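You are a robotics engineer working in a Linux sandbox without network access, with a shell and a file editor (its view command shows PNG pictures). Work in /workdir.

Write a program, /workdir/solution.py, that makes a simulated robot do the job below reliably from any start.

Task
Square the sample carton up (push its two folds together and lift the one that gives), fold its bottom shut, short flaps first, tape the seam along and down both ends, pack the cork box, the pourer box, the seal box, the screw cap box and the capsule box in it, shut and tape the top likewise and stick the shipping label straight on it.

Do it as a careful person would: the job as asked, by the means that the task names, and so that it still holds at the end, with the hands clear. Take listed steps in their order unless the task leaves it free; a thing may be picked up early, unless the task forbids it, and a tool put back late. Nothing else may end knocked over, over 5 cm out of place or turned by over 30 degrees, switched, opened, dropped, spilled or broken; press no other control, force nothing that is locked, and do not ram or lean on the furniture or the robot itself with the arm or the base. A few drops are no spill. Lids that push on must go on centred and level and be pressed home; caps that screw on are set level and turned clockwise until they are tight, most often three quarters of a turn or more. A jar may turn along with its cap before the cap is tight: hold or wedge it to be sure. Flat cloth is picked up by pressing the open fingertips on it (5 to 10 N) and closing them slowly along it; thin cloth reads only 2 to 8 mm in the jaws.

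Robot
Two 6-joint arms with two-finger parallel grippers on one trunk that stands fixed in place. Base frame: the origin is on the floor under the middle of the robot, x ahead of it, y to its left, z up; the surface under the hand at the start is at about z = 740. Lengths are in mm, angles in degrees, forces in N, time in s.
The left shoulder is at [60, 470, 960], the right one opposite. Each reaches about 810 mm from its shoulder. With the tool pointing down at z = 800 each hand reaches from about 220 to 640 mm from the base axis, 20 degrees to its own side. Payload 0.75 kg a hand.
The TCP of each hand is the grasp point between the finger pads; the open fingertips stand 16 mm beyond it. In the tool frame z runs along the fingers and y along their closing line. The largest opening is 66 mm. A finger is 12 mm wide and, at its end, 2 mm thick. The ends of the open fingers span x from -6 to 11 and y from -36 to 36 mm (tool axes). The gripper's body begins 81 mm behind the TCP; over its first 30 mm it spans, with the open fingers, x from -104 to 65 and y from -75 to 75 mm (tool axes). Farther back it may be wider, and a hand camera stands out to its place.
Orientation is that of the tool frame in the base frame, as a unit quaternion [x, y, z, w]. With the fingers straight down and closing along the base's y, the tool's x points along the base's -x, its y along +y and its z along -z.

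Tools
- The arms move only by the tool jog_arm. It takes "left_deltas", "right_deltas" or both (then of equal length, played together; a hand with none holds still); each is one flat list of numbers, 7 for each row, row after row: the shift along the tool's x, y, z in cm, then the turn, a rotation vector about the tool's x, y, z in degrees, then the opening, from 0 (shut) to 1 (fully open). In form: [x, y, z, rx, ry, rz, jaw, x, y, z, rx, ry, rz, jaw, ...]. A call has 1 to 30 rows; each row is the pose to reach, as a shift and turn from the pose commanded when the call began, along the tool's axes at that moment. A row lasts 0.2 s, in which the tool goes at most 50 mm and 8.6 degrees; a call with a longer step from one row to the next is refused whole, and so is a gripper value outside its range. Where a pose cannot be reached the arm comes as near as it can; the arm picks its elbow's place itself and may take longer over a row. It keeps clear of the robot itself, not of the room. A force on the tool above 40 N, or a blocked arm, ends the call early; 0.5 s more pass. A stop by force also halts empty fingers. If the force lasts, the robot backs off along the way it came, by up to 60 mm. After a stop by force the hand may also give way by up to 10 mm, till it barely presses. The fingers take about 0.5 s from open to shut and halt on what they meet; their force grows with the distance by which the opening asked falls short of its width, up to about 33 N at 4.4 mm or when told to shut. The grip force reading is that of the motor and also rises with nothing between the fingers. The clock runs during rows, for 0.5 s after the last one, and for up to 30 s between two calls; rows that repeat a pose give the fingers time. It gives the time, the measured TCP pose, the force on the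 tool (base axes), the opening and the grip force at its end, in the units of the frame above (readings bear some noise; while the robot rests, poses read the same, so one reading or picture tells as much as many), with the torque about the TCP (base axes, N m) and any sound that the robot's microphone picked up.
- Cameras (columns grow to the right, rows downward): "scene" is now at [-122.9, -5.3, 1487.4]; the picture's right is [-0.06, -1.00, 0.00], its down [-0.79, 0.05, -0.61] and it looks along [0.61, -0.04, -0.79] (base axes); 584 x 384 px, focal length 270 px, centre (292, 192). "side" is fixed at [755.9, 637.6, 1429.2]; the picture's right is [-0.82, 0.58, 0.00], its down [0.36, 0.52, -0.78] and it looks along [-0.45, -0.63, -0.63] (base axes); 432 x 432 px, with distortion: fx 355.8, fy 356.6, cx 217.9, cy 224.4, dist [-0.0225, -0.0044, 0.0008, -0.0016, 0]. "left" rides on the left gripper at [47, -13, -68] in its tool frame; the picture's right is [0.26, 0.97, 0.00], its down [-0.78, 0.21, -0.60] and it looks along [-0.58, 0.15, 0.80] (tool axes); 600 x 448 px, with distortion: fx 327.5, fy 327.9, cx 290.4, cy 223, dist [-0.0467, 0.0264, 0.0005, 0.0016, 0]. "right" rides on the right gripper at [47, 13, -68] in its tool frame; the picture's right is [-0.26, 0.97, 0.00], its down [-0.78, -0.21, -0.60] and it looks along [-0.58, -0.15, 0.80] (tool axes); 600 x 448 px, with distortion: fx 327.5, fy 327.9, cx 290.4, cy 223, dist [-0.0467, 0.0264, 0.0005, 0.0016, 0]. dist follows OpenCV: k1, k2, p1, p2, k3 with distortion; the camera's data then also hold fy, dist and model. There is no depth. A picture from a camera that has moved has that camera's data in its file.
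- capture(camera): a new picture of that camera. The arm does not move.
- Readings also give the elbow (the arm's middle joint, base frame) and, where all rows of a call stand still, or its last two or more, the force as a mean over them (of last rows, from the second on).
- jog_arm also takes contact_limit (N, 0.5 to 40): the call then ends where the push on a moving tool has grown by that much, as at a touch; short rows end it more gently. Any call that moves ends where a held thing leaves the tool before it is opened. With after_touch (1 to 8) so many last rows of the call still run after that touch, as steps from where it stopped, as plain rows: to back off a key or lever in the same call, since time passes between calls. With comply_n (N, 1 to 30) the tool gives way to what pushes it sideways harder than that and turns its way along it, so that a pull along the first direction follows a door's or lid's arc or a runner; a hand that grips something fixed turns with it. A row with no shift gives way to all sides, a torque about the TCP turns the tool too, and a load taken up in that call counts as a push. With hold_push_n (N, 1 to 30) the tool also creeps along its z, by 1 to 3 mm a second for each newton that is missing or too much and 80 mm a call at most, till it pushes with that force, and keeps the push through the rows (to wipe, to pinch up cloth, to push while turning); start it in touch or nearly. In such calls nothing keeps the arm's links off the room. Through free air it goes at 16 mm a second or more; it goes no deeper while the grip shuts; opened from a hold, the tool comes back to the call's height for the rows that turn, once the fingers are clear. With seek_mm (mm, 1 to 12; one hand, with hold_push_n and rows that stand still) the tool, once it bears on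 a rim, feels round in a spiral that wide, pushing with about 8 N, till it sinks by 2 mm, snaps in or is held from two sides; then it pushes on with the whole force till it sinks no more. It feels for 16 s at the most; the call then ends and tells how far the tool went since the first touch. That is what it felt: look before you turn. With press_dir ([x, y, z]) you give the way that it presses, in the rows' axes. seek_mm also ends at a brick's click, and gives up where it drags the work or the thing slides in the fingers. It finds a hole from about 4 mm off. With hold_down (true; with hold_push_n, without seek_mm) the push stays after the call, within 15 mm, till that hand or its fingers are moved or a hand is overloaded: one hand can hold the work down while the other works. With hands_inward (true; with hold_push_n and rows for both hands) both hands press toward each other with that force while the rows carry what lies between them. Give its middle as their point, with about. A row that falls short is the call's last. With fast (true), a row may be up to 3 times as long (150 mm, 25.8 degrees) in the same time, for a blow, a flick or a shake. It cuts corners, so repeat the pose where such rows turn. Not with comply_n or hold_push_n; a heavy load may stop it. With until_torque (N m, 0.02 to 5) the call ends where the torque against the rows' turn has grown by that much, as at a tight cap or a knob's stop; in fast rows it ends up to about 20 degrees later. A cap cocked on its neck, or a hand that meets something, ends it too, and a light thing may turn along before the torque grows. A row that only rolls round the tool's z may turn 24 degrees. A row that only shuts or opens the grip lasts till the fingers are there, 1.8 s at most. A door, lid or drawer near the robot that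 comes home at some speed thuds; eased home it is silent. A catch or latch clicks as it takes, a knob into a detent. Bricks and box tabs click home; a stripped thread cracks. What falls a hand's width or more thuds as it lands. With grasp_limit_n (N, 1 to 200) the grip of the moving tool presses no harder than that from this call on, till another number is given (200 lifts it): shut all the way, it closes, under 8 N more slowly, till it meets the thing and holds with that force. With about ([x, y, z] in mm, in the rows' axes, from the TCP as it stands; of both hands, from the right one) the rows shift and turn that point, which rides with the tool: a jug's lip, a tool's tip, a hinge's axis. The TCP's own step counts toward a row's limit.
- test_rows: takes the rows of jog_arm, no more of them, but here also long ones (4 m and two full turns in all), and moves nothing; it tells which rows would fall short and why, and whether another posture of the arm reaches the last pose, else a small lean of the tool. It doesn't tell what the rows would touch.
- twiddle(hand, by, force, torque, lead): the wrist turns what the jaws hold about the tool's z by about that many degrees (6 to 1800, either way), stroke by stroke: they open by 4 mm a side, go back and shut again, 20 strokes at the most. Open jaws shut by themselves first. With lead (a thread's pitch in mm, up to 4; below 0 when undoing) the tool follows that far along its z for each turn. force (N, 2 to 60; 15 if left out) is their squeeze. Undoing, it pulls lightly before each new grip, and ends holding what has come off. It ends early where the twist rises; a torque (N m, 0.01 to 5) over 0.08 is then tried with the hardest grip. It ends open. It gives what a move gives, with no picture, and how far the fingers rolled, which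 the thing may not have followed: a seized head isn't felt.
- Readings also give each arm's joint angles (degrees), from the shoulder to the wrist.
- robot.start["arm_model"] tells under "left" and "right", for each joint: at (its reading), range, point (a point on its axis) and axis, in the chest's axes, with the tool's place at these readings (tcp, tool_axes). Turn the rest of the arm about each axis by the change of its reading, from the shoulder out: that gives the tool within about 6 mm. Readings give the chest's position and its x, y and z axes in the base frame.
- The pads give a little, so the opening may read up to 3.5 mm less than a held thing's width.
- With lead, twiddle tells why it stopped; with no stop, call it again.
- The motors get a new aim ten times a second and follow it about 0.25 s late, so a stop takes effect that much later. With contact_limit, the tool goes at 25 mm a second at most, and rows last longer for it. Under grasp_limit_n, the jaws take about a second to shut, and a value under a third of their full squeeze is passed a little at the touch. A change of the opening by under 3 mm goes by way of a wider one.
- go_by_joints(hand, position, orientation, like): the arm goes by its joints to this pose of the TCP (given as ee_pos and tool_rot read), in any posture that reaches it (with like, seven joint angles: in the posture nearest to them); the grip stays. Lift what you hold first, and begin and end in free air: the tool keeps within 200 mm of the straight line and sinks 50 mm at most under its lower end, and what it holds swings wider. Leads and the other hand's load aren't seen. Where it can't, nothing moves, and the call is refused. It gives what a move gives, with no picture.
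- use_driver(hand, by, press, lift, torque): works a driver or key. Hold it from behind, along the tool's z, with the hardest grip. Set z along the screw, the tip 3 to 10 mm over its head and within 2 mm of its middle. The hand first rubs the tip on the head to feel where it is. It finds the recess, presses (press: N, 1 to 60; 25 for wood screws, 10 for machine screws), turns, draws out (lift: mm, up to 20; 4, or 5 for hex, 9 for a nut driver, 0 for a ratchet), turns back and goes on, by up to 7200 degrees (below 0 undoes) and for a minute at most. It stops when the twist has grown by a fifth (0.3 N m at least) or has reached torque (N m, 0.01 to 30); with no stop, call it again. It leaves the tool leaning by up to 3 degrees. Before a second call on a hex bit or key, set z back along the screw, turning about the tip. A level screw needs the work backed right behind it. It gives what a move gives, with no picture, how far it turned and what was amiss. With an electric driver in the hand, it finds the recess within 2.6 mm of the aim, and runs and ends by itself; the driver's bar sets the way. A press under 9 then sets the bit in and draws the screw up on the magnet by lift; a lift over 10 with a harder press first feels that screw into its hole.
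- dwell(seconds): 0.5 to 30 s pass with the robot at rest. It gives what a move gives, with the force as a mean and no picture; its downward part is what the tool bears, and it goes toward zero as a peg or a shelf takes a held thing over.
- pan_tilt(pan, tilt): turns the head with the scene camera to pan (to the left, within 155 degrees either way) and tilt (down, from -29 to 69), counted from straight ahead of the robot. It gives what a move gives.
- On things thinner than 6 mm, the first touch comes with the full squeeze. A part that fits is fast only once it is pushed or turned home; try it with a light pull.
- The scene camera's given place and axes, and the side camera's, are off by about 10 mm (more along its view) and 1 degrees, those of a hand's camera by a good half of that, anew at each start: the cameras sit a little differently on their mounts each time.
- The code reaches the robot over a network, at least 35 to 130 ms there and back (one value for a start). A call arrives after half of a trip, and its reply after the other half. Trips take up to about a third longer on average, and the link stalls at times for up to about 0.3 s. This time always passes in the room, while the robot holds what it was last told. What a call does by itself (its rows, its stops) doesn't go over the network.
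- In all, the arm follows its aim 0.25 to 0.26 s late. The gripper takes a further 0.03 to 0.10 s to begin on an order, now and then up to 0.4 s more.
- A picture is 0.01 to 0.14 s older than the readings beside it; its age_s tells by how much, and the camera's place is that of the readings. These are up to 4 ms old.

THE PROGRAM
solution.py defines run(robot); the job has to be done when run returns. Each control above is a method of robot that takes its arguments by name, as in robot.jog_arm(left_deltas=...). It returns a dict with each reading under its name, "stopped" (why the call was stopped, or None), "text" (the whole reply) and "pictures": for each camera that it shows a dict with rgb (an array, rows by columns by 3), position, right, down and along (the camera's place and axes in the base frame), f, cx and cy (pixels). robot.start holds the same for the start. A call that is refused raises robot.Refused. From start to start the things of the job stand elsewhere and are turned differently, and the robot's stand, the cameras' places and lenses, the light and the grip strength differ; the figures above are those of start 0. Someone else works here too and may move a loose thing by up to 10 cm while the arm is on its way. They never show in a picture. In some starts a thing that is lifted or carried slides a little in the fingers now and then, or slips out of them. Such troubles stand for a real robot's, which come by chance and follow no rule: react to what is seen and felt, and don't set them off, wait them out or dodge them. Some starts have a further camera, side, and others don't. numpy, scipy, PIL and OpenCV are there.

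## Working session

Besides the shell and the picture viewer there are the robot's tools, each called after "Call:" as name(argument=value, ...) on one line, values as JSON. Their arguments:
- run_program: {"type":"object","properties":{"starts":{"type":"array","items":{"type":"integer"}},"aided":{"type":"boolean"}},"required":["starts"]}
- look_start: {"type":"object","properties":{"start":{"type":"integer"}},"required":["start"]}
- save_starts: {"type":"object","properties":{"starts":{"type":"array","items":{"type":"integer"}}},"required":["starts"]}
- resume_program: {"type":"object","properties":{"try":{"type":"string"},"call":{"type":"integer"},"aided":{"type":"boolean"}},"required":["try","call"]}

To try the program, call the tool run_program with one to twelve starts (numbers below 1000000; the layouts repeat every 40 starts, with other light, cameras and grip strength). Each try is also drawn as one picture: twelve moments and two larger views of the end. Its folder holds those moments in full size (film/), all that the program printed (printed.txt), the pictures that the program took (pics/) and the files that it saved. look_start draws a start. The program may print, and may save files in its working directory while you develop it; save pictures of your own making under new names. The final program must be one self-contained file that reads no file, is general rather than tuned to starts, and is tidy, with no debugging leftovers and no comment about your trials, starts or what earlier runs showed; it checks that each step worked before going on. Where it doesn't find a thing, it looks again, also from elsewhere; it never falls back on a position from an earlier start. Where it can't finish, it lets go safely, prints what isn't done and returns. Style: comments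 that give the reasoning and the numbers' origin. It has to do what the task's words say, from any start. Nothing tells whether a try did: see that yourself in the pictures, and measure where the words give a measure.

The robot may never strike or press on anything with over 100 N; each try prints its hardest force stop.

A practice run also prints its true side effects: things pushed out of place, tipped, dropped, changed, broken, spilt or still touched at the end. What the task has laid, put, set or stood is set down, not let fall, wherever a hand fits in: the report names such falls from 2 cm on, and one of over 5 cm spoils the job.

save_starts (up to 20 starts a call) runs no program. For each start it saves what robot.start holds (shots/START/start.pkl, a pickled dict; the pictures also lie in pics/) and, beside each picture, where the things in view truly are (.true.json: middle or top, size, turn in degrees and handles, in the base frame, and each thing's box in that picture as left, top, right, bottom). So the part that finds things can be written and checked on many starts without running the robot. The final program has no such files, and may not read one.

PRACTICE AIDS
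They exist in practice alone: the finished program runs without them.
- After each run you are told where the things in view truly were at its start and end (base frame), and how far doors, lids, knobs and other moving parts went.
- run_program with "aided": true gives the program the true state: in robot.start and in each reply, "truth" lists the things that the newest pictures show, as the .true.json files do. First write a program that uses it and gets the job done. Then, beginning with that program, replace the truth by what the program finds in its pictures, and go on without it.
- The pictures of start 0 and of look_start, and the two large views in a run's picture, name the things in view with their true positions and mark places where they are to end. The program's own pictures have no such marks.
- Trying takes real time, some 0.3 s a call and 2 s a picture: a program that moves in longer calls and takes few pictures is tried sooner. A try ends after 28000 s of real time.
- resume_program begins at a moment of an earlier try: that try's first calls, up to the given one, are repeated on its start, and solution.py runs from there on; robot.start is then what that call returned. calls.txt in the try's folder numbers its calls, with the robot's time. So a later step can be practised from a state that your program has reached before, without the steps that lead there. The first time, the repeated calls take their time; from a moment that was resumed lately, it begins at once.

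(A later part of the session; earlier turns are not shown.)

```bash
cd /workdir && cat src/kin.py src/arms.py src/body.py
```

```text
import numpy as np
from scipy.spatial.transform import Rotation as Rot

UP = np.array([0.0, 0.0, 1.0])
RATED_SHOULDER = {"left": np.array([60.0, 470.0, 960.0]), "right": np.array([60.0, -470.0, 960.0])}
SHOULDER = dict(RATED_SHOULDER)
UPPER, FORE, HAND = 305.85, 300.0, 199.7
BEND = np.radians(11.23)
LOW = np.radians([-175, -104, 2, -175, 4, -175])
HIGH = np.radians([175, 70, 178, 175, 126, 175])
MIRROR = {"left": np.array([-1, 1, 1, -1, 1, -1]), "right": np.ones(6)}

def unit(v):
    v = np.asarray(v, float)
    return v / np.linalg.norm(v)

def turn(axis, deg):
    return Rot.from_rotvec(unit(axis) * np.radians(deg)).as_matrix()

def rx(a):
    c, s = np.cos(a), np.sin(a); return np.array([[1, 0, 0], [0, c, -s], [0, s, c]])
def ry(a):
    c, s = np.cos(a), np.sin(a); return np.array([[c, 0, s], [0, 1, 0], [-s, 0, c]])
def rz(a):
    c, s = np.cos(a), np.sin(a); return np.array([[c, -s, 0], [s, c, 0], [0, 0, 1]])

def pose(p, R=np.eye(3)):
    T = np.eye(4); T[:3, :3] = R; T[:3, 3] = p
    return T

def tool(zdir, ydir=None, xdir=None):
    z = unit(zdir)
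    if ydir is None: ydir = np.cross(z, xdir)
    y = unit(np.asarray(ydir, float) - z * (np.asarray(ydir, float) @ z))
    return np.column_stack([np.cross(y, z), y, z])

LINK_TO_TOOL = np.array([[0, 0, 1.0], [0, 1.0, 0], [-1.0, 0, 0]])

def fk(hand, q, full=False):
    R1 = rz(q[0]); R2 = R1 @ ry(q[1])
    s = SHOULDER[hand]
    e = s + R2 @ np.array([np.sin(BEND), 0, np.cos(BEND)]) * UPPER
    R3 = R2 @ ry(q[2] - np.pi / 2)
    w = e + R3[:, 0] * FORE
    R4 = R3 @ rx(q[3]); R5 = R4 @ ry(q[4]); R6 = R5 @ rx(q[5])
    T = pose(w + R6[:, 0] * HAND, R6 @ LINK_TO_TOOL)
    if not full: return T
    return T, np.array([s, s, e, w, w, w]), np.array([UP, R1[:, 1], R2[:, 1], R3[:, 0], R4[:, 1], R5[:, 0]])

def jac(hand, q):
    T, P, A = fk(hand, q, True)
    return np.vstack([np.cross(A, T[:3, 3] - P).T, A.T])

def wrist(hand, T):
    return T[:3, 3] - HAND * T[:3, 2] - SHOULDER[hand]

def ik(hand, T):
    w = wrist(hand, T)
    q0 = np.arctan2(w[1], w[0]); r = np.hypot(w[0], w[1]); d = np.hypot(r, w[2])
    if not 100 < d < UPPER + FORE - 2: return None
    a = np.arccos((UPPER**2 + d * d - FORE**2) / (2 * UPPER * d))
    b = np.arccos((UPPER**2 + FORE**2 - d * d) / (2 * UPPER * FORE))
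    q1 = np.arctan2(r, w[2]) - a - BEND
    q2 = np.pi - b + BEND
    M = (rz(q0) @ ry(q1 + q2 - np.pi / 2)).T @ T[:3, :3] @ LINK_TO_TOOL.T
    return np.array([q0, q1, q2, np.arctan2(M[1, 0], -M[2, 0]), np.arccos(np.clip(M[0, 0], -1, 1)), np.arctan2(M[0, 1], M[0, 2])])

def margin(q):
    return np.degrees(min((q - LOW).min(), (HIGH - q).min()))

def q_of(hand, angles):
    return np.radians(np.delete(np.asarray(angles, float), 2)) * MIRROR[hand]

def angles_of(hand, q):
    return np.insert(np.degrees(q * MIRROR[hand]), 2, 0.0).tolist()

def gap(A, B):
    return np.linalg.norm(A[:3, 3] - B[:3, 3]), np.degrees(Rot.from_matrix(A[:3, :3].T @ B[:3, :3]).magnitude())

def blend(A, B, f):
    v = Rot.from_matrix(A[:3, :3].T @ B[:3, :3]).as_rotvec()
    return pose(A[:3, 3] + f * (B[:3, 3] - A[:3, 3]), A[:3, :3] @ Rot.from_rotvec(f * v).as_matrix())

def shifted(T, by):
    return pose(T[:3, 3] + by, T[:3, :3])

def backed(T, by):
    return shifted(T, -by * T[:3, 2])

def swung(T, point, axis, deg):
    return pose(point, turn(axis, deg)) @ pose(-np.asarray(point)) @ T

def apply(T, P):
    return np.asarray(P, float) @ T[:3, :3].T + T[:3, 3]

def inv(T):
    return pose(-T[:3, 3] @ T[:3, :3], T[:3, :3].T)

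def sind(a):
    return np.sin(np.radians(a))

def cosd(a):
    return np.cos(np.radians(a))

def wrap(a, period=360):
    return (a + period / 2) % period - period / 2

def heading(v):
    return np.degrees(np.arctan2(v[1], v[0]))

def yawed(deg):
    return rz(np.radians(deg))

def aimed(azimuth, pitch, roll=0):
    """Tool axes for fingers that point along this azimuth and so far below level; at roll 0 the jaws close level and the hand camera hangs below."""
    return yawed(azimuth) @ ry(np.radians(pitch)) @ rx(np.radians(roll)) @ LINK_TO_TOOL

def tip_at(point, R, x=2.5, y=0):
    return pose(np.asarray(point) - R @ [x, y, 16], R)
from kin import *
from collections import namedtuple
from itertools import product

HANDS = ("left", "right")
STIFF = np.array([90.0, 135.0, 120.0, 35.0, 55.0, 10.0])
RUB = np.radians([0.08, 0.23, 0.22, 0.12, 0.13, 0.12])

Row = namedtuple("Row", "goal way sent jaw push")
Stop = namedtuple("Stop", "pose push jaw", defaults=(None, None, None))
FREE = np.zeros(3)

class Stuck(Exception):
    pass

def sag(hand, q):
    T, P, A = fk(hand, q, True)
    lever = lambda v, j: np.cross(v, UP) @ A[j]
    up, fore, z = unit(P[2] - P[0]), unit(P[3] - P[2]), T[:3, 2]
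    return np.radians([0, 0.81 * lever(up, 1) + 0.72 * lever(fore, 1) + 0.14 * lever(z, 1),
                       0.33 * lever(fore, 2) + 0.15 * lever(z, 2), 0.5 * lever(z, 3), 0.2 * lever(z, 4), 0])

class Arms:
    def __init__(self, robot):
        self.robot, self.last, self.calls = robot, robot.start, 0
        self.offset = {h: np.zeros(6) for h in HANDS}
        self.goal = {h: self.joints(h) for h in HANDS}
        self.sent = {h: fk(h, self.goal[h]) for h in HANDS}
        self.way = {h: np.zeros(6) for h in HANDS}
        self.trim = {h: np.zeros(6) for h in HANDS}
        self.load = {h: None for h in HANDS}
        self.push = {h: np.zeros(3) for h in HANDS}
        self.point = {h: np.array([0, 0, 16.0]) for h in HANDS}
        self.jaw = {h: 1.0 for h in HANDS}

    def call(self, name, **kw):
        self.calls += 1
        reply = getattr(self.robot, name)(**kw)
        if "left_ee_pos" in reply:
            self.last = reply
        return reply

    def read_joints(self, h):
        q = q_of(h, self.last[h + "_joint angles"])
        err = np.r_[self.last[h + "_ee_pos"] + SHOULDER[h] - RATED_SHOULDER[h] - fk(h, q)[:3, 3], 0, 0, 0]
        J = jac(h, q) * np.array([1, 1, 1, 500, 500, 500])[:, None]
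        return q + np.linalg.solve(J.T @ J + 2e4 * np.eye(6), J.T @ err)

    def recalibrate(self, h, offset, shift):
        self.goal[h] = self.goal[h] + offset - self.offset[h]
        self.sent[h] = shifted(self.sent[h], RATED_SHOULDER[h] + shift - SHOULDER[h])
        self.offset[h], SHOULDER[h] = offset, RATED_SHOULDER[h] + shift

    def joints(self, h):
        return self.read_joints(h) + self.offset[h]

    def tcp(self, h):
        return fk(h, self.joints(h))

    def want(self, h):
        return fk(h, self.goal[h])

    def opening(self, h):
        return self.last[h + "_opening"]

    def command(self, h, q, way, push):
        R, J = fk(h, q)[:3, :3], jac(h, q)
        give = lambda force, point: J.T @ np.r_[force, np.cross(R @ point, force)] * 1e-3 / STIFF
        weight, at = self.load[h] or (0, np.zeros(3))
        borne = sag(h, q) + give(weight * UP, at)
        return fk(h, q - self.offset[h] + self.trim[h] + borne + give(push, self.point[h]) + way * (RUB + 0.42 * np.abs(borne)))

    def play(self, paths, jaws=None, hold=0, pushes=None, **opts):
        """paths: hand -> true joint angles, row by row; jaws and pushes: hand -> one value, or one for each row."""
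        jaws, pushes = jaws or {}, pushes or {}
        hands = [h for h in HANDS if h in paths or h in jaws or h in pushes]
        rows = {h: [] for h in hands}
        last = {h: Row(self.goal[h], self.way[h], self.sent[h], self.jaw[h], self.push[h]) for h in hands}
        lists = {h: (paths.get(h) or [self.goal[h]], np.atleast_1d(jaws.get(h, self.jaw[h])), np.atleast_2d(pushes.get(h, self.push[h]))) for h in hands}
        for i in range(max(len(values) for h in hands for values in lists[h]) + hold):
            new = {}
            for h in hands:
                q, jaw, push = (values[min(i, len(values) - 1)] for values in lists[h])
                way = np.clip(last[h].way + (q - last[h].goal) / np.radians(0.12), -1, 1)
                new[h] = Row(q, way, self.command(h, q, way, push), float(jaw), push)
            parts = max(int(np.ceil(max(d / 48, a / 8.3, 1e-6))) for d, a in (gap(last[h].sent, new[h].sent) for h in hands))
            for h, f in product(hands, np.arange(1, parts + 1) / parts):
                rows[h].append(new[h]._replace(goal=last[h].goal + f * (new[h].goal - last[h].goal), sent=blend(last[h].sent, new[h].sent, f)))
            last = new
        for a in range(0, len(rows[hands[0]]), 30):
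            deltas = {}
            for h in hands:
                steps = [(inv(self.sent[h]) @ row.sent, row.jaw) for row in rows[h][a:a + 30]]
                deltas[h + "_deltas"] = [float(x) for D, jaw in steps for x in (*D[:3, 3] / 10, *Rot.from_matrix(D[:3, :3]).as_rotvec(degrees=True), jaw)]
            reply = self.call("jog_arm", **deltas, **opts)
            for h in hands:
                self.goal[h], self.way[h], self.sent[h], self.jaw[h], self.push[h] = rows[h][a:a + 30][-1]
            self.report(reply)
            if reply["stopped"]:
                for h in hands:
                    self.way[h], self.push[h] = np.zeros(6), np.zeros(3)
                    self.resync(h)
                return reply["stopped"]

    def resync(self, h):
        self.goal[h], self.trim[h] = self.joints(h), np.zeros(6)
        self.sent[h] = self.command(h, self.goal[h], self.way[h], self.push[h])

    def report(self, reply):
        extra = [l for l in reply["text"].split("\n") if not l.startswith(("t:", "left_", "left joints", "right_", "right joints", "chest", "head", "stops so", "stopped in"))]
        if extra or reply["stopped"]:
            print("call", self.calls, reply["stopped"], extra)

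    def move(self, step=25.0, deg=7.0, hold=0, **ways):
        """Lead the hands in step through their stops (poses or Stops). A row covers `step` mm, `deg` degrees, 3 N or a quarter of the jaws' travel at most."""
        ways = {h: [w if isinstance(w, Stop) else Stop(w) for w in (way if isinstance(way, list) else [way])] for h, way in ways.items()}
        now = {h: Stop(self.want(h), self.push[h], self.jaw[h]) for h in ways}
        paths, pushes, jaws = ({h: [] for h in ways} for _ in range(3))
        for stops in zip(*ways.values()):
            to = {h: Stop(*(old if new is None else new for old, new in zip(now[h], stop))) for h, stop in zip(ways, stops)}
            rows = max(max(*np.divide(gap(now[h].pose, to[h].pose), (step, deg)), np.linalg.norm(to[h].push - now[h].push) / 3,
                           abs(to[h].jaw - now[h].jaw) * 4, 0.01) for h in ways)
            for h, f in product(ways, np.linspace(0, 1, int(np.ceil(rows - 1e-6)) + 1)[1:]):
                q = self.joints_for(h, blend(now[h].pose, to[h].pose, f))
                if np.abs(q - (paths[h] or [self.goal[h]])[-1]).max() > 0.9:
                    raise Stuck(f"the {h} wrist would have to flip")
                paths[h].append(q)
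                pushes[h].append(now[h].push + f * (to[h].push - now[h].push))
                jaws[h].append(now[h].jaw + f * (to[h].jaw - now[h].jaw))
            now = to
        return self.play(paths, jaws, hold, pushes)

    def joints_for(self, h, T):
        q = ik(h, T)
        if q is None or margin(q - self.offset[h]) < -1:
            raise Stuck(f"the {h} hand cannot reach {T[:3, 3].round()}")
        return q

    def grip(self, hold=3, opts={}, **jaws):
        return self.play({}, jaws, hold, **opts)

    def settle(self, *hands, tol=1.0):
        for _ in range(3):
            off = [h for h in hands if gap(self.tcp(h), self.want(h))[0] > tol]
            if not off:
                return
            for h in off:
                self.trim[h] = self.trim[h] + 0.8 * (self.goal[h] - self.joints(h))
            self.play({h: [self.goal[h]] for h in off}, hold=1)
from kin import *
from scipy.spatial.distance import cdist

TABLE = 740.0

def lattice(*ranges, step=15.0):
    axes = [np.linspace(a, b, max(2, int(np.ceil(abs(b - a) / step)) + 1)) for a, b in ranges]
    P = np.stack(np.meshgrid(*axes, indexing="ij"), -1).reshape(-1, 3)
    return P[np.any((P == P.min(0)) | (P == P.max(0)), 1)]

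def finger_points():
    P = []
    for z in (16, 8, -2, -12, -23, -34, -45, -57):
        f = min((16 - z) / 61, 1)
        for x in np.linspace(-4 - 21 * f, 9 + 16 * f, 2 if f < 0.2 else 3):
            P += [[x, 0, z], [x, 2 + 25 * f, z]]
    return np.array(P)

FINGER = finger_points()
PALM = np.vstack([lattice((-22, 22), (-76, 76), (-92, -68), step=24), lattice((45, 65), (-22, 22), (-92, -64), step=22),
                  lattice((-112, -65), (-25, 25), (-135, -92), step=25), lattice((-65, 45), (-15, 15), (-125, -95), step=30),
                  lattice((-32, 32), (-36, 36), (-230, -92), step=36)])
LINK_RADIUS = 32.0

def hand_points(opening, spare=0):
    """The gripper's skin in the tool frame, without the last `spare` mm of the fingers."""
    F = FINGER[FINGER[:, 2] <= 16 - spare] + [0, opening / 2, 0]
    return np.vstack([F, F * [1, -1, 1], PALM])

def link_points(hand, q):
    P = fk(hand, q, True)[1]
    return np.vstack([np.linspace(P[2], P[3], 9), np.linspace(P[0], P[2], 5)[1:-1]])

def skin(blocks, step=20.0):
    return np.vstack([apply(T, lattice(*[(-s / 2, s / 2) for s in size], step=step)) for T, size in blocks])

class Blocks:
    """Upright or turned cuboids, each a (pose of its middle, size)."""
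    def __init__(self, blocks):
        self.axes = np.hstack([T[:3, :3] for T, _ in blocks])
        self.origin = np.hstack([T[:3, 3] @ T[:3, :3] for T, _ in blocks])
        self.half = np.hstack([size for _, size in blocks]) / 2

    def distances(self, P):
        d = (np.abs(P @ self.axes - self.origin) - self.half).reshape(len(P), -1, 3)
        out = np.maximum(d, 0)
        return np.sqrt(np.einsum("ijk,ijk->ij", out, out)) + np.minimum(d.max(2), 0)

    def distance(self, P):
        return self.distances(P).min()

FIXED = [(pose([600, 0, TABLE - 50]), [1000, 2400, 100]), (pose([-100, 0, 783]), [500, 1300, 100]),
         (pose([-190, 0, 1200]), [120, 120, 800]), (pose([30, 470, 875]), [190, 130, 90]), (pose([30, -470, 875]), [190, 130, 90])]

LENGTH, WIDTH, FLAP, CARD = 244.0, 173.0, 86.0, 3.2
LONG_WALL, SHORT_WALL = 101.0, 94.0
BOTTOM_UP, UPRIGHT = FLAP + LONG_WALL, CARD / 2 + LONG_WALL

class Carton:
    """The squared carton standing on the table. u runs along the seam, away from the left arm; v across it; z up from the long flaps' creases."""
    def __init__(self, x, y, yaw, rim, flaps=(0, 0, 0, 0)):
        self.x, self.y, self.yaw, self.rim, self.flaps = x, y, yaw, rim, tuple(flaps)
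        self.T = pose([x, y, TABLE + rim], yawed(yaw))
        self.u, self.v = self.T[:3, 0], self.T[:3, 1]

    def at(self, u, v, z):
        return apply(self.T, [u, v, z])

    def folded(self, *flaps):
        return Carton(self.x, self.y, self.yaw, self.rim, flaps)

    def placed(self, x, y, yaw):
        return Carton(x, y, yaw, self.rim, self.flaps)

    def hinge(self, k):
        """Frame on the crease of flap k (0, 1: short at -u, +u; 2, 3: long at -v, +v): x along it, y inward, z up."""
        p, a = (((-LENGTH / 2, 0, -3.5), -90), ((LENGTH / 2, 0, -3.5), 90), ((0, -WIDTH / 2, 0), 0), ((0, WIDTH / 2, 0), 180))[k]
        return self.T @ pose(p, yawed(a))

    def on_flap(self, k, angle, r, along=0, off=0):
        """The point on the outer face of flap k, r from its crease, when the flap is folded in by that angle; `along` is its v or u."""
        return apply(self.hinge(k) @ pose([0, 0, 0], rx(np.radians(-angle))), [along * (-1, 1, 1, -1)[k], -CARD / 2 - off, r])

    def blocks(self):
        out = []
        for k, angle in enumerate(self.flaps):
            H, width, depth = self.hinge(k), (WIDTH, LENGTH)[k > 1], self.rim - 3.5 * (k < 2)
            out.append((H @ pose([0, 0, -depth / 2]), [width, CARD, depth]))
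            out.append((H @ pose([0, 0, 0], rx(np.radians(-angle))) @ pose([0, 0, FLAP / 2]), [width - 4, CARD, FLAP]))
        return out

# Gun frame: origin in the roller's middle, x along the handle toward the roller, y to the side where the tape runs, z along the roller.
ROLLER = 12.0
GUN = ([(pose([-229, -34, 0]), [132, 22, 28]), (pose([-26, -10, 0]), [60, 36, 56])]
       + [(pose([-103, -61, 0], yawed(a)), [99, 41, 58]) for a in (0, 45, 90, 135)])
```

```bash
cd /workdir && cat src/plan.py src/handle.py
```

```text
from arms import *
from body import *

REACH = 580.0
OTHER = {"left": "right", "right": "left"}
REST = {"left": np.radians([-10, -35, 105, 0, 75, 0]), "right": np.radians([10, -35, 105, 0, 75, 0])}

def best_of(options, rate, enough=12.0):
    """The first of the options (best liked first) with enough reserve, or else the one with the most; returns the reserve and the option."""
    top, best = -99, None
    for option in options:
        value = rate(option, top)
        if value > top:
            top, best = value, option
        if top >= enough:
            break
    return top, best

class Mover(Arms):
    def __init__(self, robot):
        super().__init__(robot)
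        self.things = {}
        self.held = {h: np.zeros((0, 3)) for h in HANDS}

    def room(self, skip=(), **instead):
        things = {**self.things, **instead}
        return Blocks(FIXED + [b for name, blocks in things.items() if name not in skip for b in blocks])

    def shape(self, h, opening=None, spare=0):
        return np.vstack([hand_points(66 * self.jaw[h] if opening is None else opening, spare), self.held[h]])

    def ease(self, h, poses):
        """The least reserve, in degrees or half-millimetres, that the arm has in joint travel and reach along these poses."""
        worst, last = 99.0, None
        for T in poses:
            q, d = ik(h, T), np.linalg.norm(wrist(h, T))
            if q is None or (last is not None and np.abs(q - last).max() > 1.6):
                return -50 - abs(d - 400) / 10
            worst, last = min(worst, margin(q - self.offset[h]), (REACH - d) / 1.5, (d - 215) / 2), q
        return worst

    def clearance(self, h, q, shape, room):
        return min(room.distance(apply(fk(h, q), shape)), room.distance(link_points(h, q)) - LINK_RADIUS)

    def apart(self, h, q, shape, q2=None):
        o = OTHER[h]
        q2 = self.goal[o] if q2 is None else q2
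        mine, its = apply(fk(h, q), shape), apply(fk(o, q2), self.shape(o))
        a, b = link_points(h, q), link_points(o, q2)
        return min(cdist(mine, its).min() - 4, cdist(mine, b).min() - LINK_RADIUS, cdist(a, its).min() - LINK_RADIUS, cdist(a, b).min() - 2 * LINK_RADIUS)

    def rate(self, h, poses, shape, rooms, floor=-99, other=None):
        worst = self.ease(h, poses)
        for i, T in enumerate(poses):
            if worst < max(floor, -40):
                break
            q = ik(h, T)
            worst = min(worst, self.clearance(h, q, shape, rooms[i] if isinstance(rooms, list) else rooms) - 3)
            if other is not None:
                worst = min(worst, self.apart(h, q, shape, other) - 8)
        return worst

    def choose(self, what, options, rate, enough=12.0):
        top, option = best_of(options, rate, enough)
        self.note(what, option, top)
        if top < -2:
            raise Stuck(f"there is no way to {what}")
        return option

    def note(self, what, best, top):
        print("  plan", what, best if np.size(np.array(best, object)) < 9 else "", round(top, 1))

    def route(self, h, goal, opening=None, skip=()):
        shape, room, start = self.shape(h, opening), self.room(skip), self.goal[h]
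        free = lambda q: min(self.clearance(h, q, shape, room), self.apart(h, q, shape) - 5)
        ends = [(fk(h, q)[:3, 3], free(q) - 1.5) for q in (start, goal)]

        def leg(a, b):
            reach = np.abs(b - a) @ [600, 600, 450, 200, 250, 120]
            for q in np.linspace(a, b, int(reach / 22) + 3)[1:-1]:
                need = min([22] + [gap_ + 0.15 * np.linalg.norm(fk(h, q)[:3, 3] - p) for p, gap_ in ends])
                if free(q) < need or margin(q - self.offset[h]) < -1:
                    return False
            return True

        def ways_out(q):
            T = fk(h, q)
            for up, back in ((0, 0), (50, 0), (30, 50), (110, 20), (80, 90), (190, 60)):
                via = ik(h, shifted(backed(T, back), up * UP))
                if via is not None and np.abs(via - q).max() < 1.2 and (up == 0 or leg(q, via)):
                    yield via
            for lift in (20, 40):
                via = q - np.radians([0, lift, 0, 0, 0, 0])
                if leg(q, via):
                    yield via

        if leg(start, goal):
            return [goal]
        outs, ins = list(ways_out(start)), list(ways_out(goal))
        for a, b in sorted(((a, b) for a in outs for b in ins), key=lambda ab: np.abs(np.diff([start, *ab, goal], axis=0)).max(1).sum()):
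            if leg(a, b):
                return [a, b, goal]
        rng = np.random.default_rng(0)
        for k in range(60):
            a, b = outs[rng.integers(len(outs))], ins[rng.integers(len(ins))]
            via = np.r_[REST[h][:3], (a + b)[3:] / 2] + np.radians(rng.normal(0, 1, 6) * [35, 15, 20, 30, 20, 30]) * (k > 0)
            if free(via) > 22 and leg(a, via) and leg(via, b):
                return [a, via, b, goal]
        raise Stuck(f"the {h} arm finds no free way to {fk(h, goal)[:3, 3].round()}")

    def go(self, h, target, jaw=None, pace=1.0, skip=()):
        goal = target if np.ndim(target) == 1 else ik(h, target)
        if goal is None or margin(goal - self.offset[h]) < -1:
            raise Stuck(f"the {h} hand cannot reach {np.round(target[:3, 3])}")
        if gap(self.tcp(h), self.want(h))[0] > 9:
            self.resync(h)
        self.trim[h] = np.zeros(6)
        path = [self.goal[h]]
        for q in self.route(h, goal, 66 * max(self.jaw[h], jaw or 0), skip):
            n = np.ceil(max(np.degrees(np.abs(q - path[-1])).max() / 7.5, gap(fk(h, q), fk(h, path[-1]))[0] / 42) / pace)
            path += list(np.linspace(path[-1], q, int(n) + 1)[1:])
        if len(path) > 1:
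            path[-1:] = [0.75 * path[-1] + 0.25 * path[-2], path[-1]]
        stopped = self.play({h: path[1:] or path}, {} if jaw is None else {h: jaw})
        if stopped:
            raise Stuck(f"the {h} arm met something on its way: {stopped}")
from flaps import *

def grip_on_gun(slant, at=-194):
    return pose([at, -35, 3], tool([cosd(slant), 0, sind(slant)], ydir=[0, 1, 0]))

GUN_TAKEN, GUN_HUNG, GUN_WEIGHT = grip_on_gun(52), grip_on_gun(36.5), 3.0

def gun_over(C, u, z, lean, v=0):
    """The gun with its roller at (u, v, z) of the carton, on its way toward -u; lean 0 is nose down, above 0 the handle trails."""
    a, b = -cosd(lean) * UP - sind(lean) * C.u, sind(lean) * UP - cosd(lean) * C.u
    return pose(C.at(u, v, z), np.column_stack([a, b, np.cross(a, b)]))

def lying(x, y, yaw):
    return pose([x, y, TABLE + 29], yawed(yaw) @ np.diag([1, -1, -1]))

Stage = namedtuple("Stage", "name free stops")
IN_AIR, ON_WALL, ON_TOP = np.ones(3), np.array([0, 1, 1]), np.array([1, 1, 0])

def tape_way(first, second):
    """The roller's way in stages. Each stop is (u, z, lean, rock, push along u, push upward); first and second are the leans on the two end walls."""
    top = lambda u, lean: Stage("top", ON_TOP, [(u, 14, lean, -3.5, -2.5, -8)])
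    return [Stage("near", IN_AIR, [(152, -55, first, 0, 0, 0)]),
            Stage("wall", ON_WALL, [(137, -55, first, 0, 0, 0), (136, -55, first, -4.5, -8, 0), (136, -40, first, -5, -8, 2)]),
            Stage("wall", ON_WALL, [(136, -12, first, -5, -8, 2)]),
            Stage("over", IN_AIR, [(136, 2, first, -4.5, -6, 2), (132, 16, first - 8, -3, -3, 2), (122, 24, 24, -3, -2.5, 1), (108, 24, 8, -3, -2.5, 0)]),
            Stage("top", ON_TOP, [(107, 14, 4, -3, -2.5, 0), (100, 14, 0, -3.5, -2.5, -8), (80, 14, 0, -3.5, -2.5, -8)]),
            top(40, 0), top(-15, 0), top(-65, -10), top(-112, -20),
            Stage("round", IN_AIR, [(-116, 14, -20, -3, -2.5, 0), (-122, 22, -35, -2, -2, 0), (-140, 14, -50, -2, -1.5, -1), (-146, -10, second, -2, 0, -2)]),
            Stage("wall", ON_WALL, [(-136, -12, second, -1, 0, -2), (-136, -16, second, 1, 8, -2), (-136, -35, second, 1, 8, -2)]),
            Stage("wall", ON_WALL, [(-136, -62, second, 1, 8, -2)]),
            Stage("cut", IN_AIR, [(-137, -62, second, 0, 0, 0), (-146, -62, -38, 0, 0, 0), (-200, -60, -33, 0, 0, 0), (-230, -30, -28, 0, 0, 0)])]

def steadying(C, u, azimuth, pitch, roll):
    return tip_at(C.at(u, 62, CARD / 2), aimed(C.yaw + azimuth, pitch, roll))

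class Taper(Folder):
    def take_gun(self, G):
        h, T = "right", G @ GUN_TAKEN
        self.go(h, shifted(T, 60 * UP), jaw=0.8)
        self.settle(h, tol=1.5)
        self.lead("the way to the gun", right=T, step=12)
        self.grip(right=0.0, hold=4)
        del self.things["gun"]
        self.hang_gun(GUN_HUNG)
        self.lead("the gun", right=shifted(T, 110 * UP), step=12)

    def put_gun_back(self, G):
        h, T = "right", G @ GUN_TAKEN
        self.go(h, shifted(T, 100 * UP), pace=0.8)
        self.lead("the table", right=shifted(T, 45 * UP), step=14)
        self.load[h] = (GUN_WEIGHT / 2, self.load[h][1])
        self.lead("the table", right=shifted(T, UP), step=8, hold=1)
        self.held[h], self.load[h], self.point[h] = np.zeros((0, 3)), None, np.array([0, 0, 16.0])
        self.grip(right=0.7)
        self.lead("the gun", right=shifted(T, 60 * UP), step=15)
        self.things["gun"] = [(G @ B, size) for B, size in GUN]

    def hang_gun(self, g):
        self.gun, self.held["right"] = g, apply(inv(g), skin(GUN, 30))
        self.load["right"], self.point["right"] = (GUN_WEIGHT, apply(inv(g), [-110, -50, 0])), inv(g)[:3, 3]

    def roll(self, stage):
        C = self.carton
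        holds = [swung(self.gun, self.gun[:3, 3], UP, -rock) for *_, rock, _, _ in stage.stops]
        stops = [Stop(shifted(gun_over(C, u, z, lean), C.T[:3, :3] @ self.bias) @ g, along * C.u + up * UP) for (u, z, lean, _, along, up), g in zip(stage.stops, holds)]
        self.lead("the tape", right=stops, step=8, deg=5)
        u, z = stage.stops[-1][:2]
        lag = ([u, 0, z] - apply(inv(C.T), (self.tcp("right") @ inv(holds[-1]))[:3, 3]))
        self.hold = holds[-1]
        self.watch(f"{stage.name} {u} {z} lag {lag.round()} bias {self.bias.round()}")
        lag = lag * stage.free
        if np.linalg.norm(lag) > 28:
            raise Stuck("the tape gun's roller is caught")
        self.bias = self.bias + 0.8 * lag

    def steady(self):
        C, h = self.carton, "left"
        self.lead("the flap", left=[Stop(push=FREE), Stop(shifted(self.want(h), 25 * UP), jaw=0.0)], step=14)
        way = lambda o: [shifted(steadying(C, *o), z * UP) for z in (25, 3)]
        options = sorted(((-70, az, pitch, roll) for az in (-60, -50, -70) for pitch in (35, 45) for roll in (0, 180)),
                         key=lambda o: gap(way(o)[0], self.want(h))[1] > 120)
        above, on = way(self.choose("steady the carton", options, lambda o, floor: self.ease(h, way(o))))
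        self.go(h, above)
        self.lead("the flap", left=[on, Stop(push=-10 * UP)], step=12)

    def tape(self):
        way = tape_way(45, -58)
        self.go("right", gun_over(self.carton, 165, -45, 45) @ self.gun, pace=0.8)
        self.bias = np.zeros(3)
        for i, stage in enumerate(way):
            if i == 7:
                self.steady()
            self.roll(stage)
```

```bash
cd /workdir && cat src/flaps.py src/carry.py src/pack.py src/label.py
```

```text
from square import *

FINGER_U = 79.0
FINGER_PITCH = 37.0

def fingers_inward(C, h, over):
    return aimed(C.yaw + 90 + 90 * SIDE[h], FINGER_PITCH, 180 * over)

def on_short_flap(C, h, side, over, angle, off=0):
    """Jaws astride the long flap on this side, the inner fingertip on the short flap at this hand's end."""
    r = np.interp(angle, [0, 90], [62, LENGTH / 2 - FINGER_U])
    T = tip_at(C.on_flap(SIDE[h] > 0, angle, r, side * WIDTH / 2, off), fingers_inward(C, h, over), x=np.interp(angle, [20, 50], [9, -4] if over else [-4, 9]))
    return Stop(T, (-SIDE[h] * cosd(angle) * C.u - sind(angle) * UP) * angle / 45, 1.0)

def clamping(C, h, side, over, angle):
    return swung(on_short_flap(C, h, side, over, 90).pose, C.at(0, side * WIDTH / 2, 0), C.u, side * angle)

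def on_long_flap(C, h, side, over, angle, r=55, off=0, jaw=1.0, press=0):
    """The outer fingertip on the long flap."""
    R = fingers_inward(C, h, over)
    T = tip_at(C.on_flap(2 + (side > 0), angle, r, SIDE[h] * FINGER_U, off), R, x=-4 if over else 9, y=33 * jaw * np.sign(side * C.v @ R[:, 1]))
    return Stop(T, (-side * cosd(angle) * C.v - sind(angle) * UP) * (press or np.interp(angle, [0, 15, 90], [0, 0.7, 2.5])) * (off == 0), jaw)

def flap_way(C, h, side, over, clamps):
    at = (C, h, side, over)
    start = 22 if clamps else 0
    return dict(short=[on_short_flap(*at, 0, 35)] + [on_short_flap(*at, a) for a in np.linspace(0, 90 if clamps else 99, 10)],
                turn=[Stop(clamping(*at, a)) for a in (16, 32, 48) if clamps],
                long=[on_long_flap(*at, start, 28, 24), on_long_flap(*at, start, 55, 12)] + [on_long_flap(*at, a) for a in np.linspace(start, 90, 8)])

class Folder(Squarer):
    def best_flap_style(self, C, h, side, room):
        """The left hand works on this side of the seam and clamps its long flap, the right one on the other."""
        poses = lambda style: [stop.pose for part in flap_way(C, h, *style, h == "left").values() for stop in part]
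        return best_of([(-SIDE[h] * side, over) for over in (0, 1)], lambda style, floor: self.rate(h, poses(style), hand_points(66), room, floor))

    def fold_flaps(self):
        # The hands press on the two corners that are still a little sharp, which squares the carton; overturning swaps them.
        side, style, first, second = 1 if self.carton.rim == UPRIGHT else -1, {}, "left", "right"

        def plan():
            for h in HANDS:
                style[h] = self.best_flap_style(self.carton, h, side, self.room(["carton"]))[1]
            return {h: flap_way(self.carton, h, *style[h], h == first)["short"][:1] for h in HANDS}

        self.approach(plan, dict(left=1.0, right=1.0), lambda: self.carton.T, self.follow_carton)
        C = self.carton
        way = {h: flap_way(C, h, *style[h], h == first) for h in HANDS}
        self.lead("a short flap", **{h: way[h]["short"] for h in HANDS}, step=7)
        self.watch("down")
        self.settle(*HANDS, tol=1.2)
        self.watch("settled")
        self.lead("a long flap", **{first: Stop(jaw=0.0)}, hold=2)
        self.watch("clamp")
        self.lead("a long flap", **{first: way[first]["turn"]}, deg=5)
        self.watch("turned")
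        self.trim[second] = np.zeros(6)
        self.lead("a long flap", **{second: way[second]["long"][:6]}, step=9)
        self.watch("40")
        self.lead("a long flap", **{second: way[second]["long"][6:] + [on_long_flap(C, second, *style[second], 90, jaw=0.0, press=8)]}, step=7)
        self.watch("90")
        self.lead("a long flap", **{first: [clamping(C, first, *style[first], 22), Stop(push=FREE, jaw=1.0)]}, hold=1)
        self.watch("open")
        self.trim[first] = np.zeros(6)
        self.lead("a long flap", **{first: way[first]["long"][:5]}, step=9)
        self.watch("40")
        self.lead("a long flap", **{first: way[first]["long"][5:] + [on_long_flap(C, first, *style[first], 90, press=10)]}, step=7)
        self.watch("90")
        self.lead("a long flap", **{second: [Stop(push=FREE), shifted(self.want(second), 50 * UP + 40 * SIDE[second] * C.u)]}, step=20)
        self.watch("off")
        self.place(C.folded(90, 90, 90, 90))
from look import *

SIDE = {"left": -1, "right": 1}
CLASP = {"left": 1.0, "right": 0.25}

def middle(C):
    return C.T @ pose([0, 0, -LONG_WALL / 2])

def clasp(h, M, tilt, roll, press, high=0):
    """Both open fingertips on the end wall on this hand's side; M is the frame in the middle of the four walls."""
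    out = (LENGTH + CARD) / 2 - press + 6.5 * abs(sind(tilt))
    return M @ tip_at([SIDE[h] * out, 0, high], aimed(90 + 90 * SIDE[h], tilt, roll))

Carry = namedtuple("Carry", "frames tilts high result")

def shifting(C, to):
    a, b = middle(C), middle(to)
    return Carry([a] + [shifted(blend(a, b, f), 12 * UP) for f in np.linspace(0, 1, 9)] + [b], [(t, t, t) for t in (35, 42, 28, 50, 58, 15)], 0, to)

def overturning(C, over, to):
    """Carry it to `over`, then turn it about its seam toward the robot and set it down as `to`."""
    frames = [middle(C)] + [shifted(blend(middle(C), middle(over), f), 15 * UP) for f in np.linspace(0, 1, 5)]
    for f in np.linspace(0, 1, 19)[1:]:
        z = np.interp(f, [0, 0.15, 0.55, 1], [155, 180, 180, UPRIGHT - LONG_WALL / 2 + 25])
        x, y, yaw = np.add([over.x, over.y, over.yaw], f * np.subtract([to.x, to.y, to.yaw], [over.x, over.y, over.yaw]))
        frames.append(pose([x, y, TABLE + z], yawed(yaw) @ rx(np.pi * f)))
    frames.append(shifted(frames[-1], -27 * UP))
    return Carry(frames, [(a, m, -b) for b in (38, 44, 30) for a in (25, 40, 10) for m in (0, -15, 15, -30, 30)], -12, to)

def carry_way(h, carry, roll, tilts):
    frames = carry.frames
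    t = np.interp(np.degrees(np.arccos(np.clip([M[2, 2] for M in frames], -1, 1))), [0, 90, 180], tilts)
    presses = [-30] + [12.5] * len(frames) + [-30]
    return [clasp(h, frames[i], t[i], roll, press, carry.high) for i, press in zip([0, *range(len(frames)), -1], presses)]

class Carrier(Looker):
    def lead(self, what, **kw):
        if self.move(**kw):
            raise Stuck(f"{what} does not give")

    def approach(self, plan, jaws, frame, look):
        """Go to the start of the ways that plan() gives and look again, since things get moved. Returns the ways, put right by what is seen."""
        for _ in range(5):
            ways, before = plan(), frame()
            for h in ways:
                first = ways[h][0]
                self.go(h, first.pose if isinstance(first, Stop) else first, jaw=jaws[h])
            self.settle(*ways, tol=2)
            if look(self.glance(*ways)) < 12:
                D = frame() @ inv(before)
                return {h: [w._replace(pose=w.pose if w.pose is None else D @ w.pose) if isinstance(w, Stop) else D @ w for w in way] for h, way in ways.items()}
        raise Stuck("things keep moving away")

    def follow_carton(self, views):
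        off = self.spot_carton(views)
        for h in HANDS:
            if off is None:
                views = views[1:] + [self.peek(h, self.carton.at(0, 0, 0), (330, 480))]
                off = self.spot_carton([self.view("scene")] + views)
        if off is None:
            raise Stuck("the carton is not standing as it should")
        return off

    def carry_options(self, h, C, carry, room):
        own = Blocks([(inv(carry.frames[0]) @ T, size) for T, size in C.blocks()])
        shape, stub = hand_points(66 * CLASP[h]), hand_points(66 * CLASP[h], 45)

        def rate(option, floor):
            gaps = [own.distance(apply(clasp(h, np.eye(4), t, option[0], 0, carry.high), stub)) for t in option[1]]
            return min(min(gaps) + 4, self.rate(h, carry_way(h, carry, *option), shape, room, floor))

        return [(roll, t) for t in carry.tilts for roll in (0, 180)], rate

    def carry(self, make):
        """Clasp the standing carton by its end walls and lead it as make(carton) says."""
        def plan():
            carry, room = make(self.carton), self.room(["carton"])
            return {h: carry_way(h, carry, *self.choose("carry the carton", *self.carry_options(h, self.carton, carry, room))) for h in HANDS}

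        ways = self.approach(plan, CLASP, lambda: self.carton.T, self.follow_carton)
        for part, step in ((slice(0, 2), 10), (slice(2, -1), 18), (slice(-1, None), 10)):
            self.lead("the carton", **{h: ways[h][part] for h in HANDS}, step=step, deg=6)
        self.place(make(self.carton).result)
        self.follow_carton(self.glance(*HANDS))

    def watch(self, tag):
        pass
from carry import *

FLOOR = CARD + 3.5
BOX_WEIGHT = 1.0
# u of the middle, v of the edge that lands first, side toward which the box lies from that edge, what it stands on, and the tilt that mostly suits.
Slot = namedtuple("Slot", "u v side under tilt")
SLOTS = {"cork": Slot(55, -25, 1, None, 30), "pourer": Slot(55, -24, 1, "cork", 30), "seal": Slot(-48, 30, 1, None, 0),
         "screw cap": Slot(-50, -6, -1, None, 0), "capsule": Slot(-49, -7, -1, "screw cap", 0)}
# end: which way round; tilt along the box and lean across it; slack: how much wider than the box the jaws open.
Grip = namedtuple("Grip", "end tilt lean slack", defaults=(0, 17))

def grips(tilts, leans=(0,)):
    return [Grip(end, tilt, lean, slack) for lean in leans for slack in ((17, 10) if lean == 0 else (20,)) for tilt in tilts for end in (0, 1)]

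ANY_GRIP = grips((0, 15, -15, 30, -30, 42, -42, 52, -52), (0, 12, -12, 22, -22))

def grip_on_box(name, tilt, lean=0):
    return pose([0, 0, BOXES[name][2] / 2 - 5 - abs(lean) / 4], rx(np.radians(lean)) @ aimed(0, 90 - tilt))

def jaw_for(name, slack):
    return min(1.0, (BOXES[name][1] + slack) / 66)

def pick_way(name, x, grip):
    T = on_table(x, BOXES[name][2] / 2) @ pose([0, 0, 0], yawed(180 * grip.end)) @ grip_on_box(name, grip.tilt, grip.lean)
    return [shifted(T, 55 * UP), shifted(T, 20 * UP), T]

def in_slot(C, name, roll, reverse):
    slot, (_, width, height) = SLOTS[name], BOXES[name]
    edge = C.T @ pose([slot.u, slot.v, FLOOR + (BOXES[slot.under][2] if slot.under else 0) - C.rim], rx(np.radians(slot.side * roll)))
    return edge @ pose([0, slot.side * width / 2, height / 2], yawed(180 * reverse))

def slot_way(C, name, tilt, roll, reverse, lean):
    """From the slot up to above the flaps; on the way the hand leans by `lean` toward its own end of the carton, which spares reach."""
    T = shifted(in_slot(C, name, roll, reverse) @ grip_on_box(name, tilt), 3 * UP)
    rise = TABLE + UPRIGHT + FLAP + 55 + lean / 2 - T[2, 3]
    leans = -lean * np.array([0, 0, 0, 0, 0.15, 0.35, 0.55, 0.8, 1])
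    return [shifted(swung(T, T[:3, 3], C.v, a), z * UP - 1.6 * a * C.u) for z, a in zip(np.linspace(0, rise, 9), leans)]

class Packer(Carrier):
    def slot_plan(self, name, C):
        """The reserve, the hand's tilt and its way into the box's slot. The walls are taken thick, so no point slips through them."""
        walls = [(C.hinge(k) @ pose([0, -25, FLAP - 100]), [LENGTH + 100, 50, 200]) for k in range(4)]
        room = Blocks(FIXED + walls + [(in_slot(C, n, 0, 0), BOXES[n]) for n in list(BOXES)[:list(BOXES).index(name)]])
        hand, best = hand_points(BOXES[name][1] + 8), (-2, None, None)
        for tilt, reverse, lean, roll in product((0, 8, 26, 33, 40, -8), (0, 1), (0, 12, 24, 36), range(0, 33, 3)):
            way = slot_way(C, name, tilt, roll, reverse, lean)
            value = self.rate("left", way, hand, room, best[0] + 0.4)
            if value > best[0] + 0.4:
                box = skin([(inv(grip_on_box(name, tilt)), BOXES[name])], 35)
                value = min(value, *(room.distance(apply(T, box)) for T in way[1:]))
            if value > best[0] + 0.4:
                best = (value, tilt, way)
        return best

    def best_grip(self, h, name, x, options, room, enough=6):
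        return best_of(options, lambda grip, floor: self.rate(h, pick_way(name, x, grip), hand_points(66 * jaw_for(name, grip.slack)), room, floor), enough)

    def holds(self, h, name):
        return abs(self.opening(h) - (BOXES[name][1] - 2)) < 4.5

    def pick(self, h, name, options):
        """Take the box with one of these grips and return that; None if the box has moved to where none will do, or didn't stay in the hand."""
        for _ in range(4):
            value, grip = self.best_grip(h, name, self.where[name], options, self.room([name]))
            if value < -1:
                return None
            self.go(h, pick_way(name, self.where[name], grip)[0], jaw=jaw_for(name, grip.slack))
            self.settle(h, tol=1.5)
            off = self.spot(name, self.glance(h))
            if off is None:
                self.seek(name, h)
            elif off < 12:
                break
        else:
            return None
        way = pick_way(name, self.where[name], grip)
        self.note("pick " + name, grip, value)
        if not self.move(**{h: way}, step=14):
            self.grip(**{h: 0.0}, hold=4)
            if self.holds(h, name):
                self.held[h], self.load[h] = skin([(inv(grip_on_box(name, grip.tilt)), BOXES[name])], 30), (BOX_WEIGHT, np.zeros(3))
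                if not self.move(**{h: way[0]}, step=20) and self.holds(h, name):
                    self.take(name)
                    return grip
        self.empty(h, jaw_for(name, 17))
        self.move(**{h: way[0]}, step=20)
        self.seek(name, h)

    def empty(self, h, jaw):
        self.held[h], self.load[h] = np.zeros((0, 3)), None
        self.grip(**{h: jaw}, hold=2)

    def release(self, h, name, way):
        """Lower the box along the way (given from its end), let go and come back."""
        self.go(h, way[-1])
        self.settle(h, tol=1.5)
        self.watch("over")
        self.move(**{h: way[-2::-1]}, step=22)
        self.watch("down")
        self.empty(h, jaw_for(name, 8))
        self.move(**{h: way[1:]}, step=30)

    def pack(self, name):
        _, tilt, way = self.slot_plan(name, self.carton)
        options = grips([tilt + off for off in (0, -6, 6, -12, 12)])
        for _ in range(4):
            grip = self.pick("left", name, options)
            if grip:
                break
            self.stage(name)
        dip = BOXES[name][0] / 2 * sind(abs(grip.tilt - tilt))
        self.release("left", name, [shifted(T, dip * UP) for T in way])

    def free_spot(self, h, name, tilt):
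        """Where this hand can set the box down, held at this tilt, so that the left hand can take it from there as it needs to. The left hand also keeps it out of the way."""
        room, final = self.room([name]), h == "left"
        later = self.room([name, "flat carton"], carton=self.packing.blocks()) if final else room
        taken = Blocks([block for other, blocks in self.things.items() if other != name for block in blocks])
        next_grips = grips([SLOTS[name].tilt] if final else [0, 20, -20])[:6 - 4 * final]

        def rate(option, floor):
            x, own = option[0], bulk(name, option[0])
            outline = skin(own, 25)
            value = min(taken.distance(outline) - 12, self.inside_table(outline), Blocks(own).distance(self.keep_out) - 6 if final else 99)
            if value > max(floor, 0):
                value = min(value, self.best_grip(h, name, x, [option[1]], room)[0])
            if value > max(floor, 0):
                value = min(value, self.best_grip("left", name, x, next_grips, later, 10)[0])
            return value

        spots = sorted(product(range(200, 620, 20), range(100, 460, 20) if final else range(-100, 140, 20)),
                       key=lambda p: np.hypot(p[0] - 400, 1.5 * (p[1] - 400)) * final - p[1] * (not final))
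        spots = [p for p in spots if min(taken.distance(np.array([[*p, TABLE + 10]])) - 33, self.inside_table(np.array(p)) - 21) > 0]
        return self.choose(f"set the {name} box aside", (((*p, yaw), Grip(0, tilt, 0, 8)) for p in spots for yaw in range(0, 360, 30)), rate, 9)

    def stage(self, name):
        """Set a box aside; where the left hand can't get it, the right one first hands it over by way of the table."""
        for _ in range(5):
            room = self.room([name])
            values = {h: self.best_grip(h, name, self.where[name], ANY_GRIP, room)[0] for h in HANDS}
            h = "left" if values["left"] >= min(2, values["right"]) else "right"
            if h == "right":
                self.park("left")
            grip = self.pick(h, name, ANY_GRIP)
            if grip:
                x, down = self.free_spot(h, name, grip.tilt)
                self.release(h, name, [shifted(T, (1 + abs(grip.lean) / 4) * UP) for T in pick_way(name, x, down)[::-1]])
                self.put(name, x)
                if self.spot(name, self.glance(h)) is None:
                    self.seek(name, h)
                if h == "left":
                    return
                self.park(h)
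        raise Stuck(f"the {name} box cannot be moved")

    def clear(self):
        """Set aside the boxes that lie where the carton or the hands have to go, the easiest to take first."""
        for _ in range(10):
            names = [name for name in BOXES if name in self.where and Blocks(self.things[name]).distance(self.keep_out) < 6]
            if not names:
                return
            self.stage(max(names, key=lambda name: min(6, self.best_grip("left", name, self.where[name], ANY_GRIP, self.room([name]))[0]) + self.where[name][1] / 1e3))
        raise Stuck("there is no room for the boxes")
from handle import *

LABEL_V = 43.0
PINCH = 13.0

def pinch(frame, x, z, pitch, skew, roll):
    """Jaws above and below the label's near edge. They tip about its short axis only, so it bends but doesn't twist."""
    return frame @ pose([x, 0, z], ry(np.radians(pitch))) @ tip_at([0, 0, 0], aimed(skew, 0, roll))

class Labeller(Taper):
    def label_ways(self, L, skew, roll, pitch):
        edge, spot = PINCH - LABEL[0] / 2, self.carton.T @ pose([0, LABEL_V, 0])
        at = pinch(L, edge, 0, pitch, skew, roll)
        take = [shifted(at, -35 * L[:3, 0]), at] + [pinch(L, edge - z / 3, z, pitch, skew, roll) for z in (30, 110)]
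        lay = [pinch(spot, u, z, p, skew, roll) for u, z, p in ((-30, 85, 16), (-30, 52, 16), (-36, 38, 19), (-41, 22, 25), (-43, 11, 29), (-75, 11, 29), (-95, 50, 29))]
        return take, lay

    def take_label(self, L):
        h, room, shape = "left", self.room(), hand_points(23, 20)
        options = [(skew, roll, pitch) for skew in (0, -15, -30, 15, -45, -55) for pitch in (16, 22, 28) for roll in (90, -90)]
        take, lay = self.label_ways(L, *self.choose("take the label", options, lambda o, floor: min(
            self.rate(h, way, shape, room, floor) for way in self.label_ways(L, *o)), enough=7))
        self.go(h, take[0], jaw=0.35)
        self.settle(h)
        self.lead("the way to the label", left=take[1], step=10)
        self.settle(h)
        self.grip(left=0.0)
        self.lead("the label", left=take[2:], step=10)
        return lay

    def stick_label(self, lay):
        C = self.carton
        self.go("left", lay[0])
        self.settle("left")
        self.lead("the label", left=lay[1:5], step=6)
        self.watch("laid")
        tip = lambda u, z, azimuth, pitch, roll: tip_at(C.at(u, LABEL_V, z), aimed(C.yaw + azimuth, pitch, roll))
        options = [(azimuth, pitch, roll) for azimuth in (160, 135, 110) for pitch in (55, 45) for roll in (0, 180)]
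        style = self.choose("press the label", options, lambda o, floor: min(self.ease("right", [tip(-47, 0, *o)]), self.rate(
            "right", [tip(40, 25, *o)], hand_points(33), self.room(), floor, self.goal["left"])))
        press = lambda u: [Stop(tip(u, 12, *style), FREE), tip(u, 5, *style), Stop(push=-6 * UP)]
        self.go("right", tip(42, 35, *style), jaw=0.5)
        self.settle("right", tol=1.5)
        self.lead("the label", right=press(42), step=8)
        self.lead("the label", left=[Stop(jaw=0.15), *lay[5:]], step=8)
        self.go("left", REST["left"])
        for u in (26, 9, -9, -28, -47):
            self.lead("the label", right=[Stop(push=FREE), shifted(self.want("right"), 8 * UP)] + press(u), step=12)
        self.lead("the label", right=[Stop(push=FREE), shifted(self.want("right"), 50 * UP)], step=15)
```

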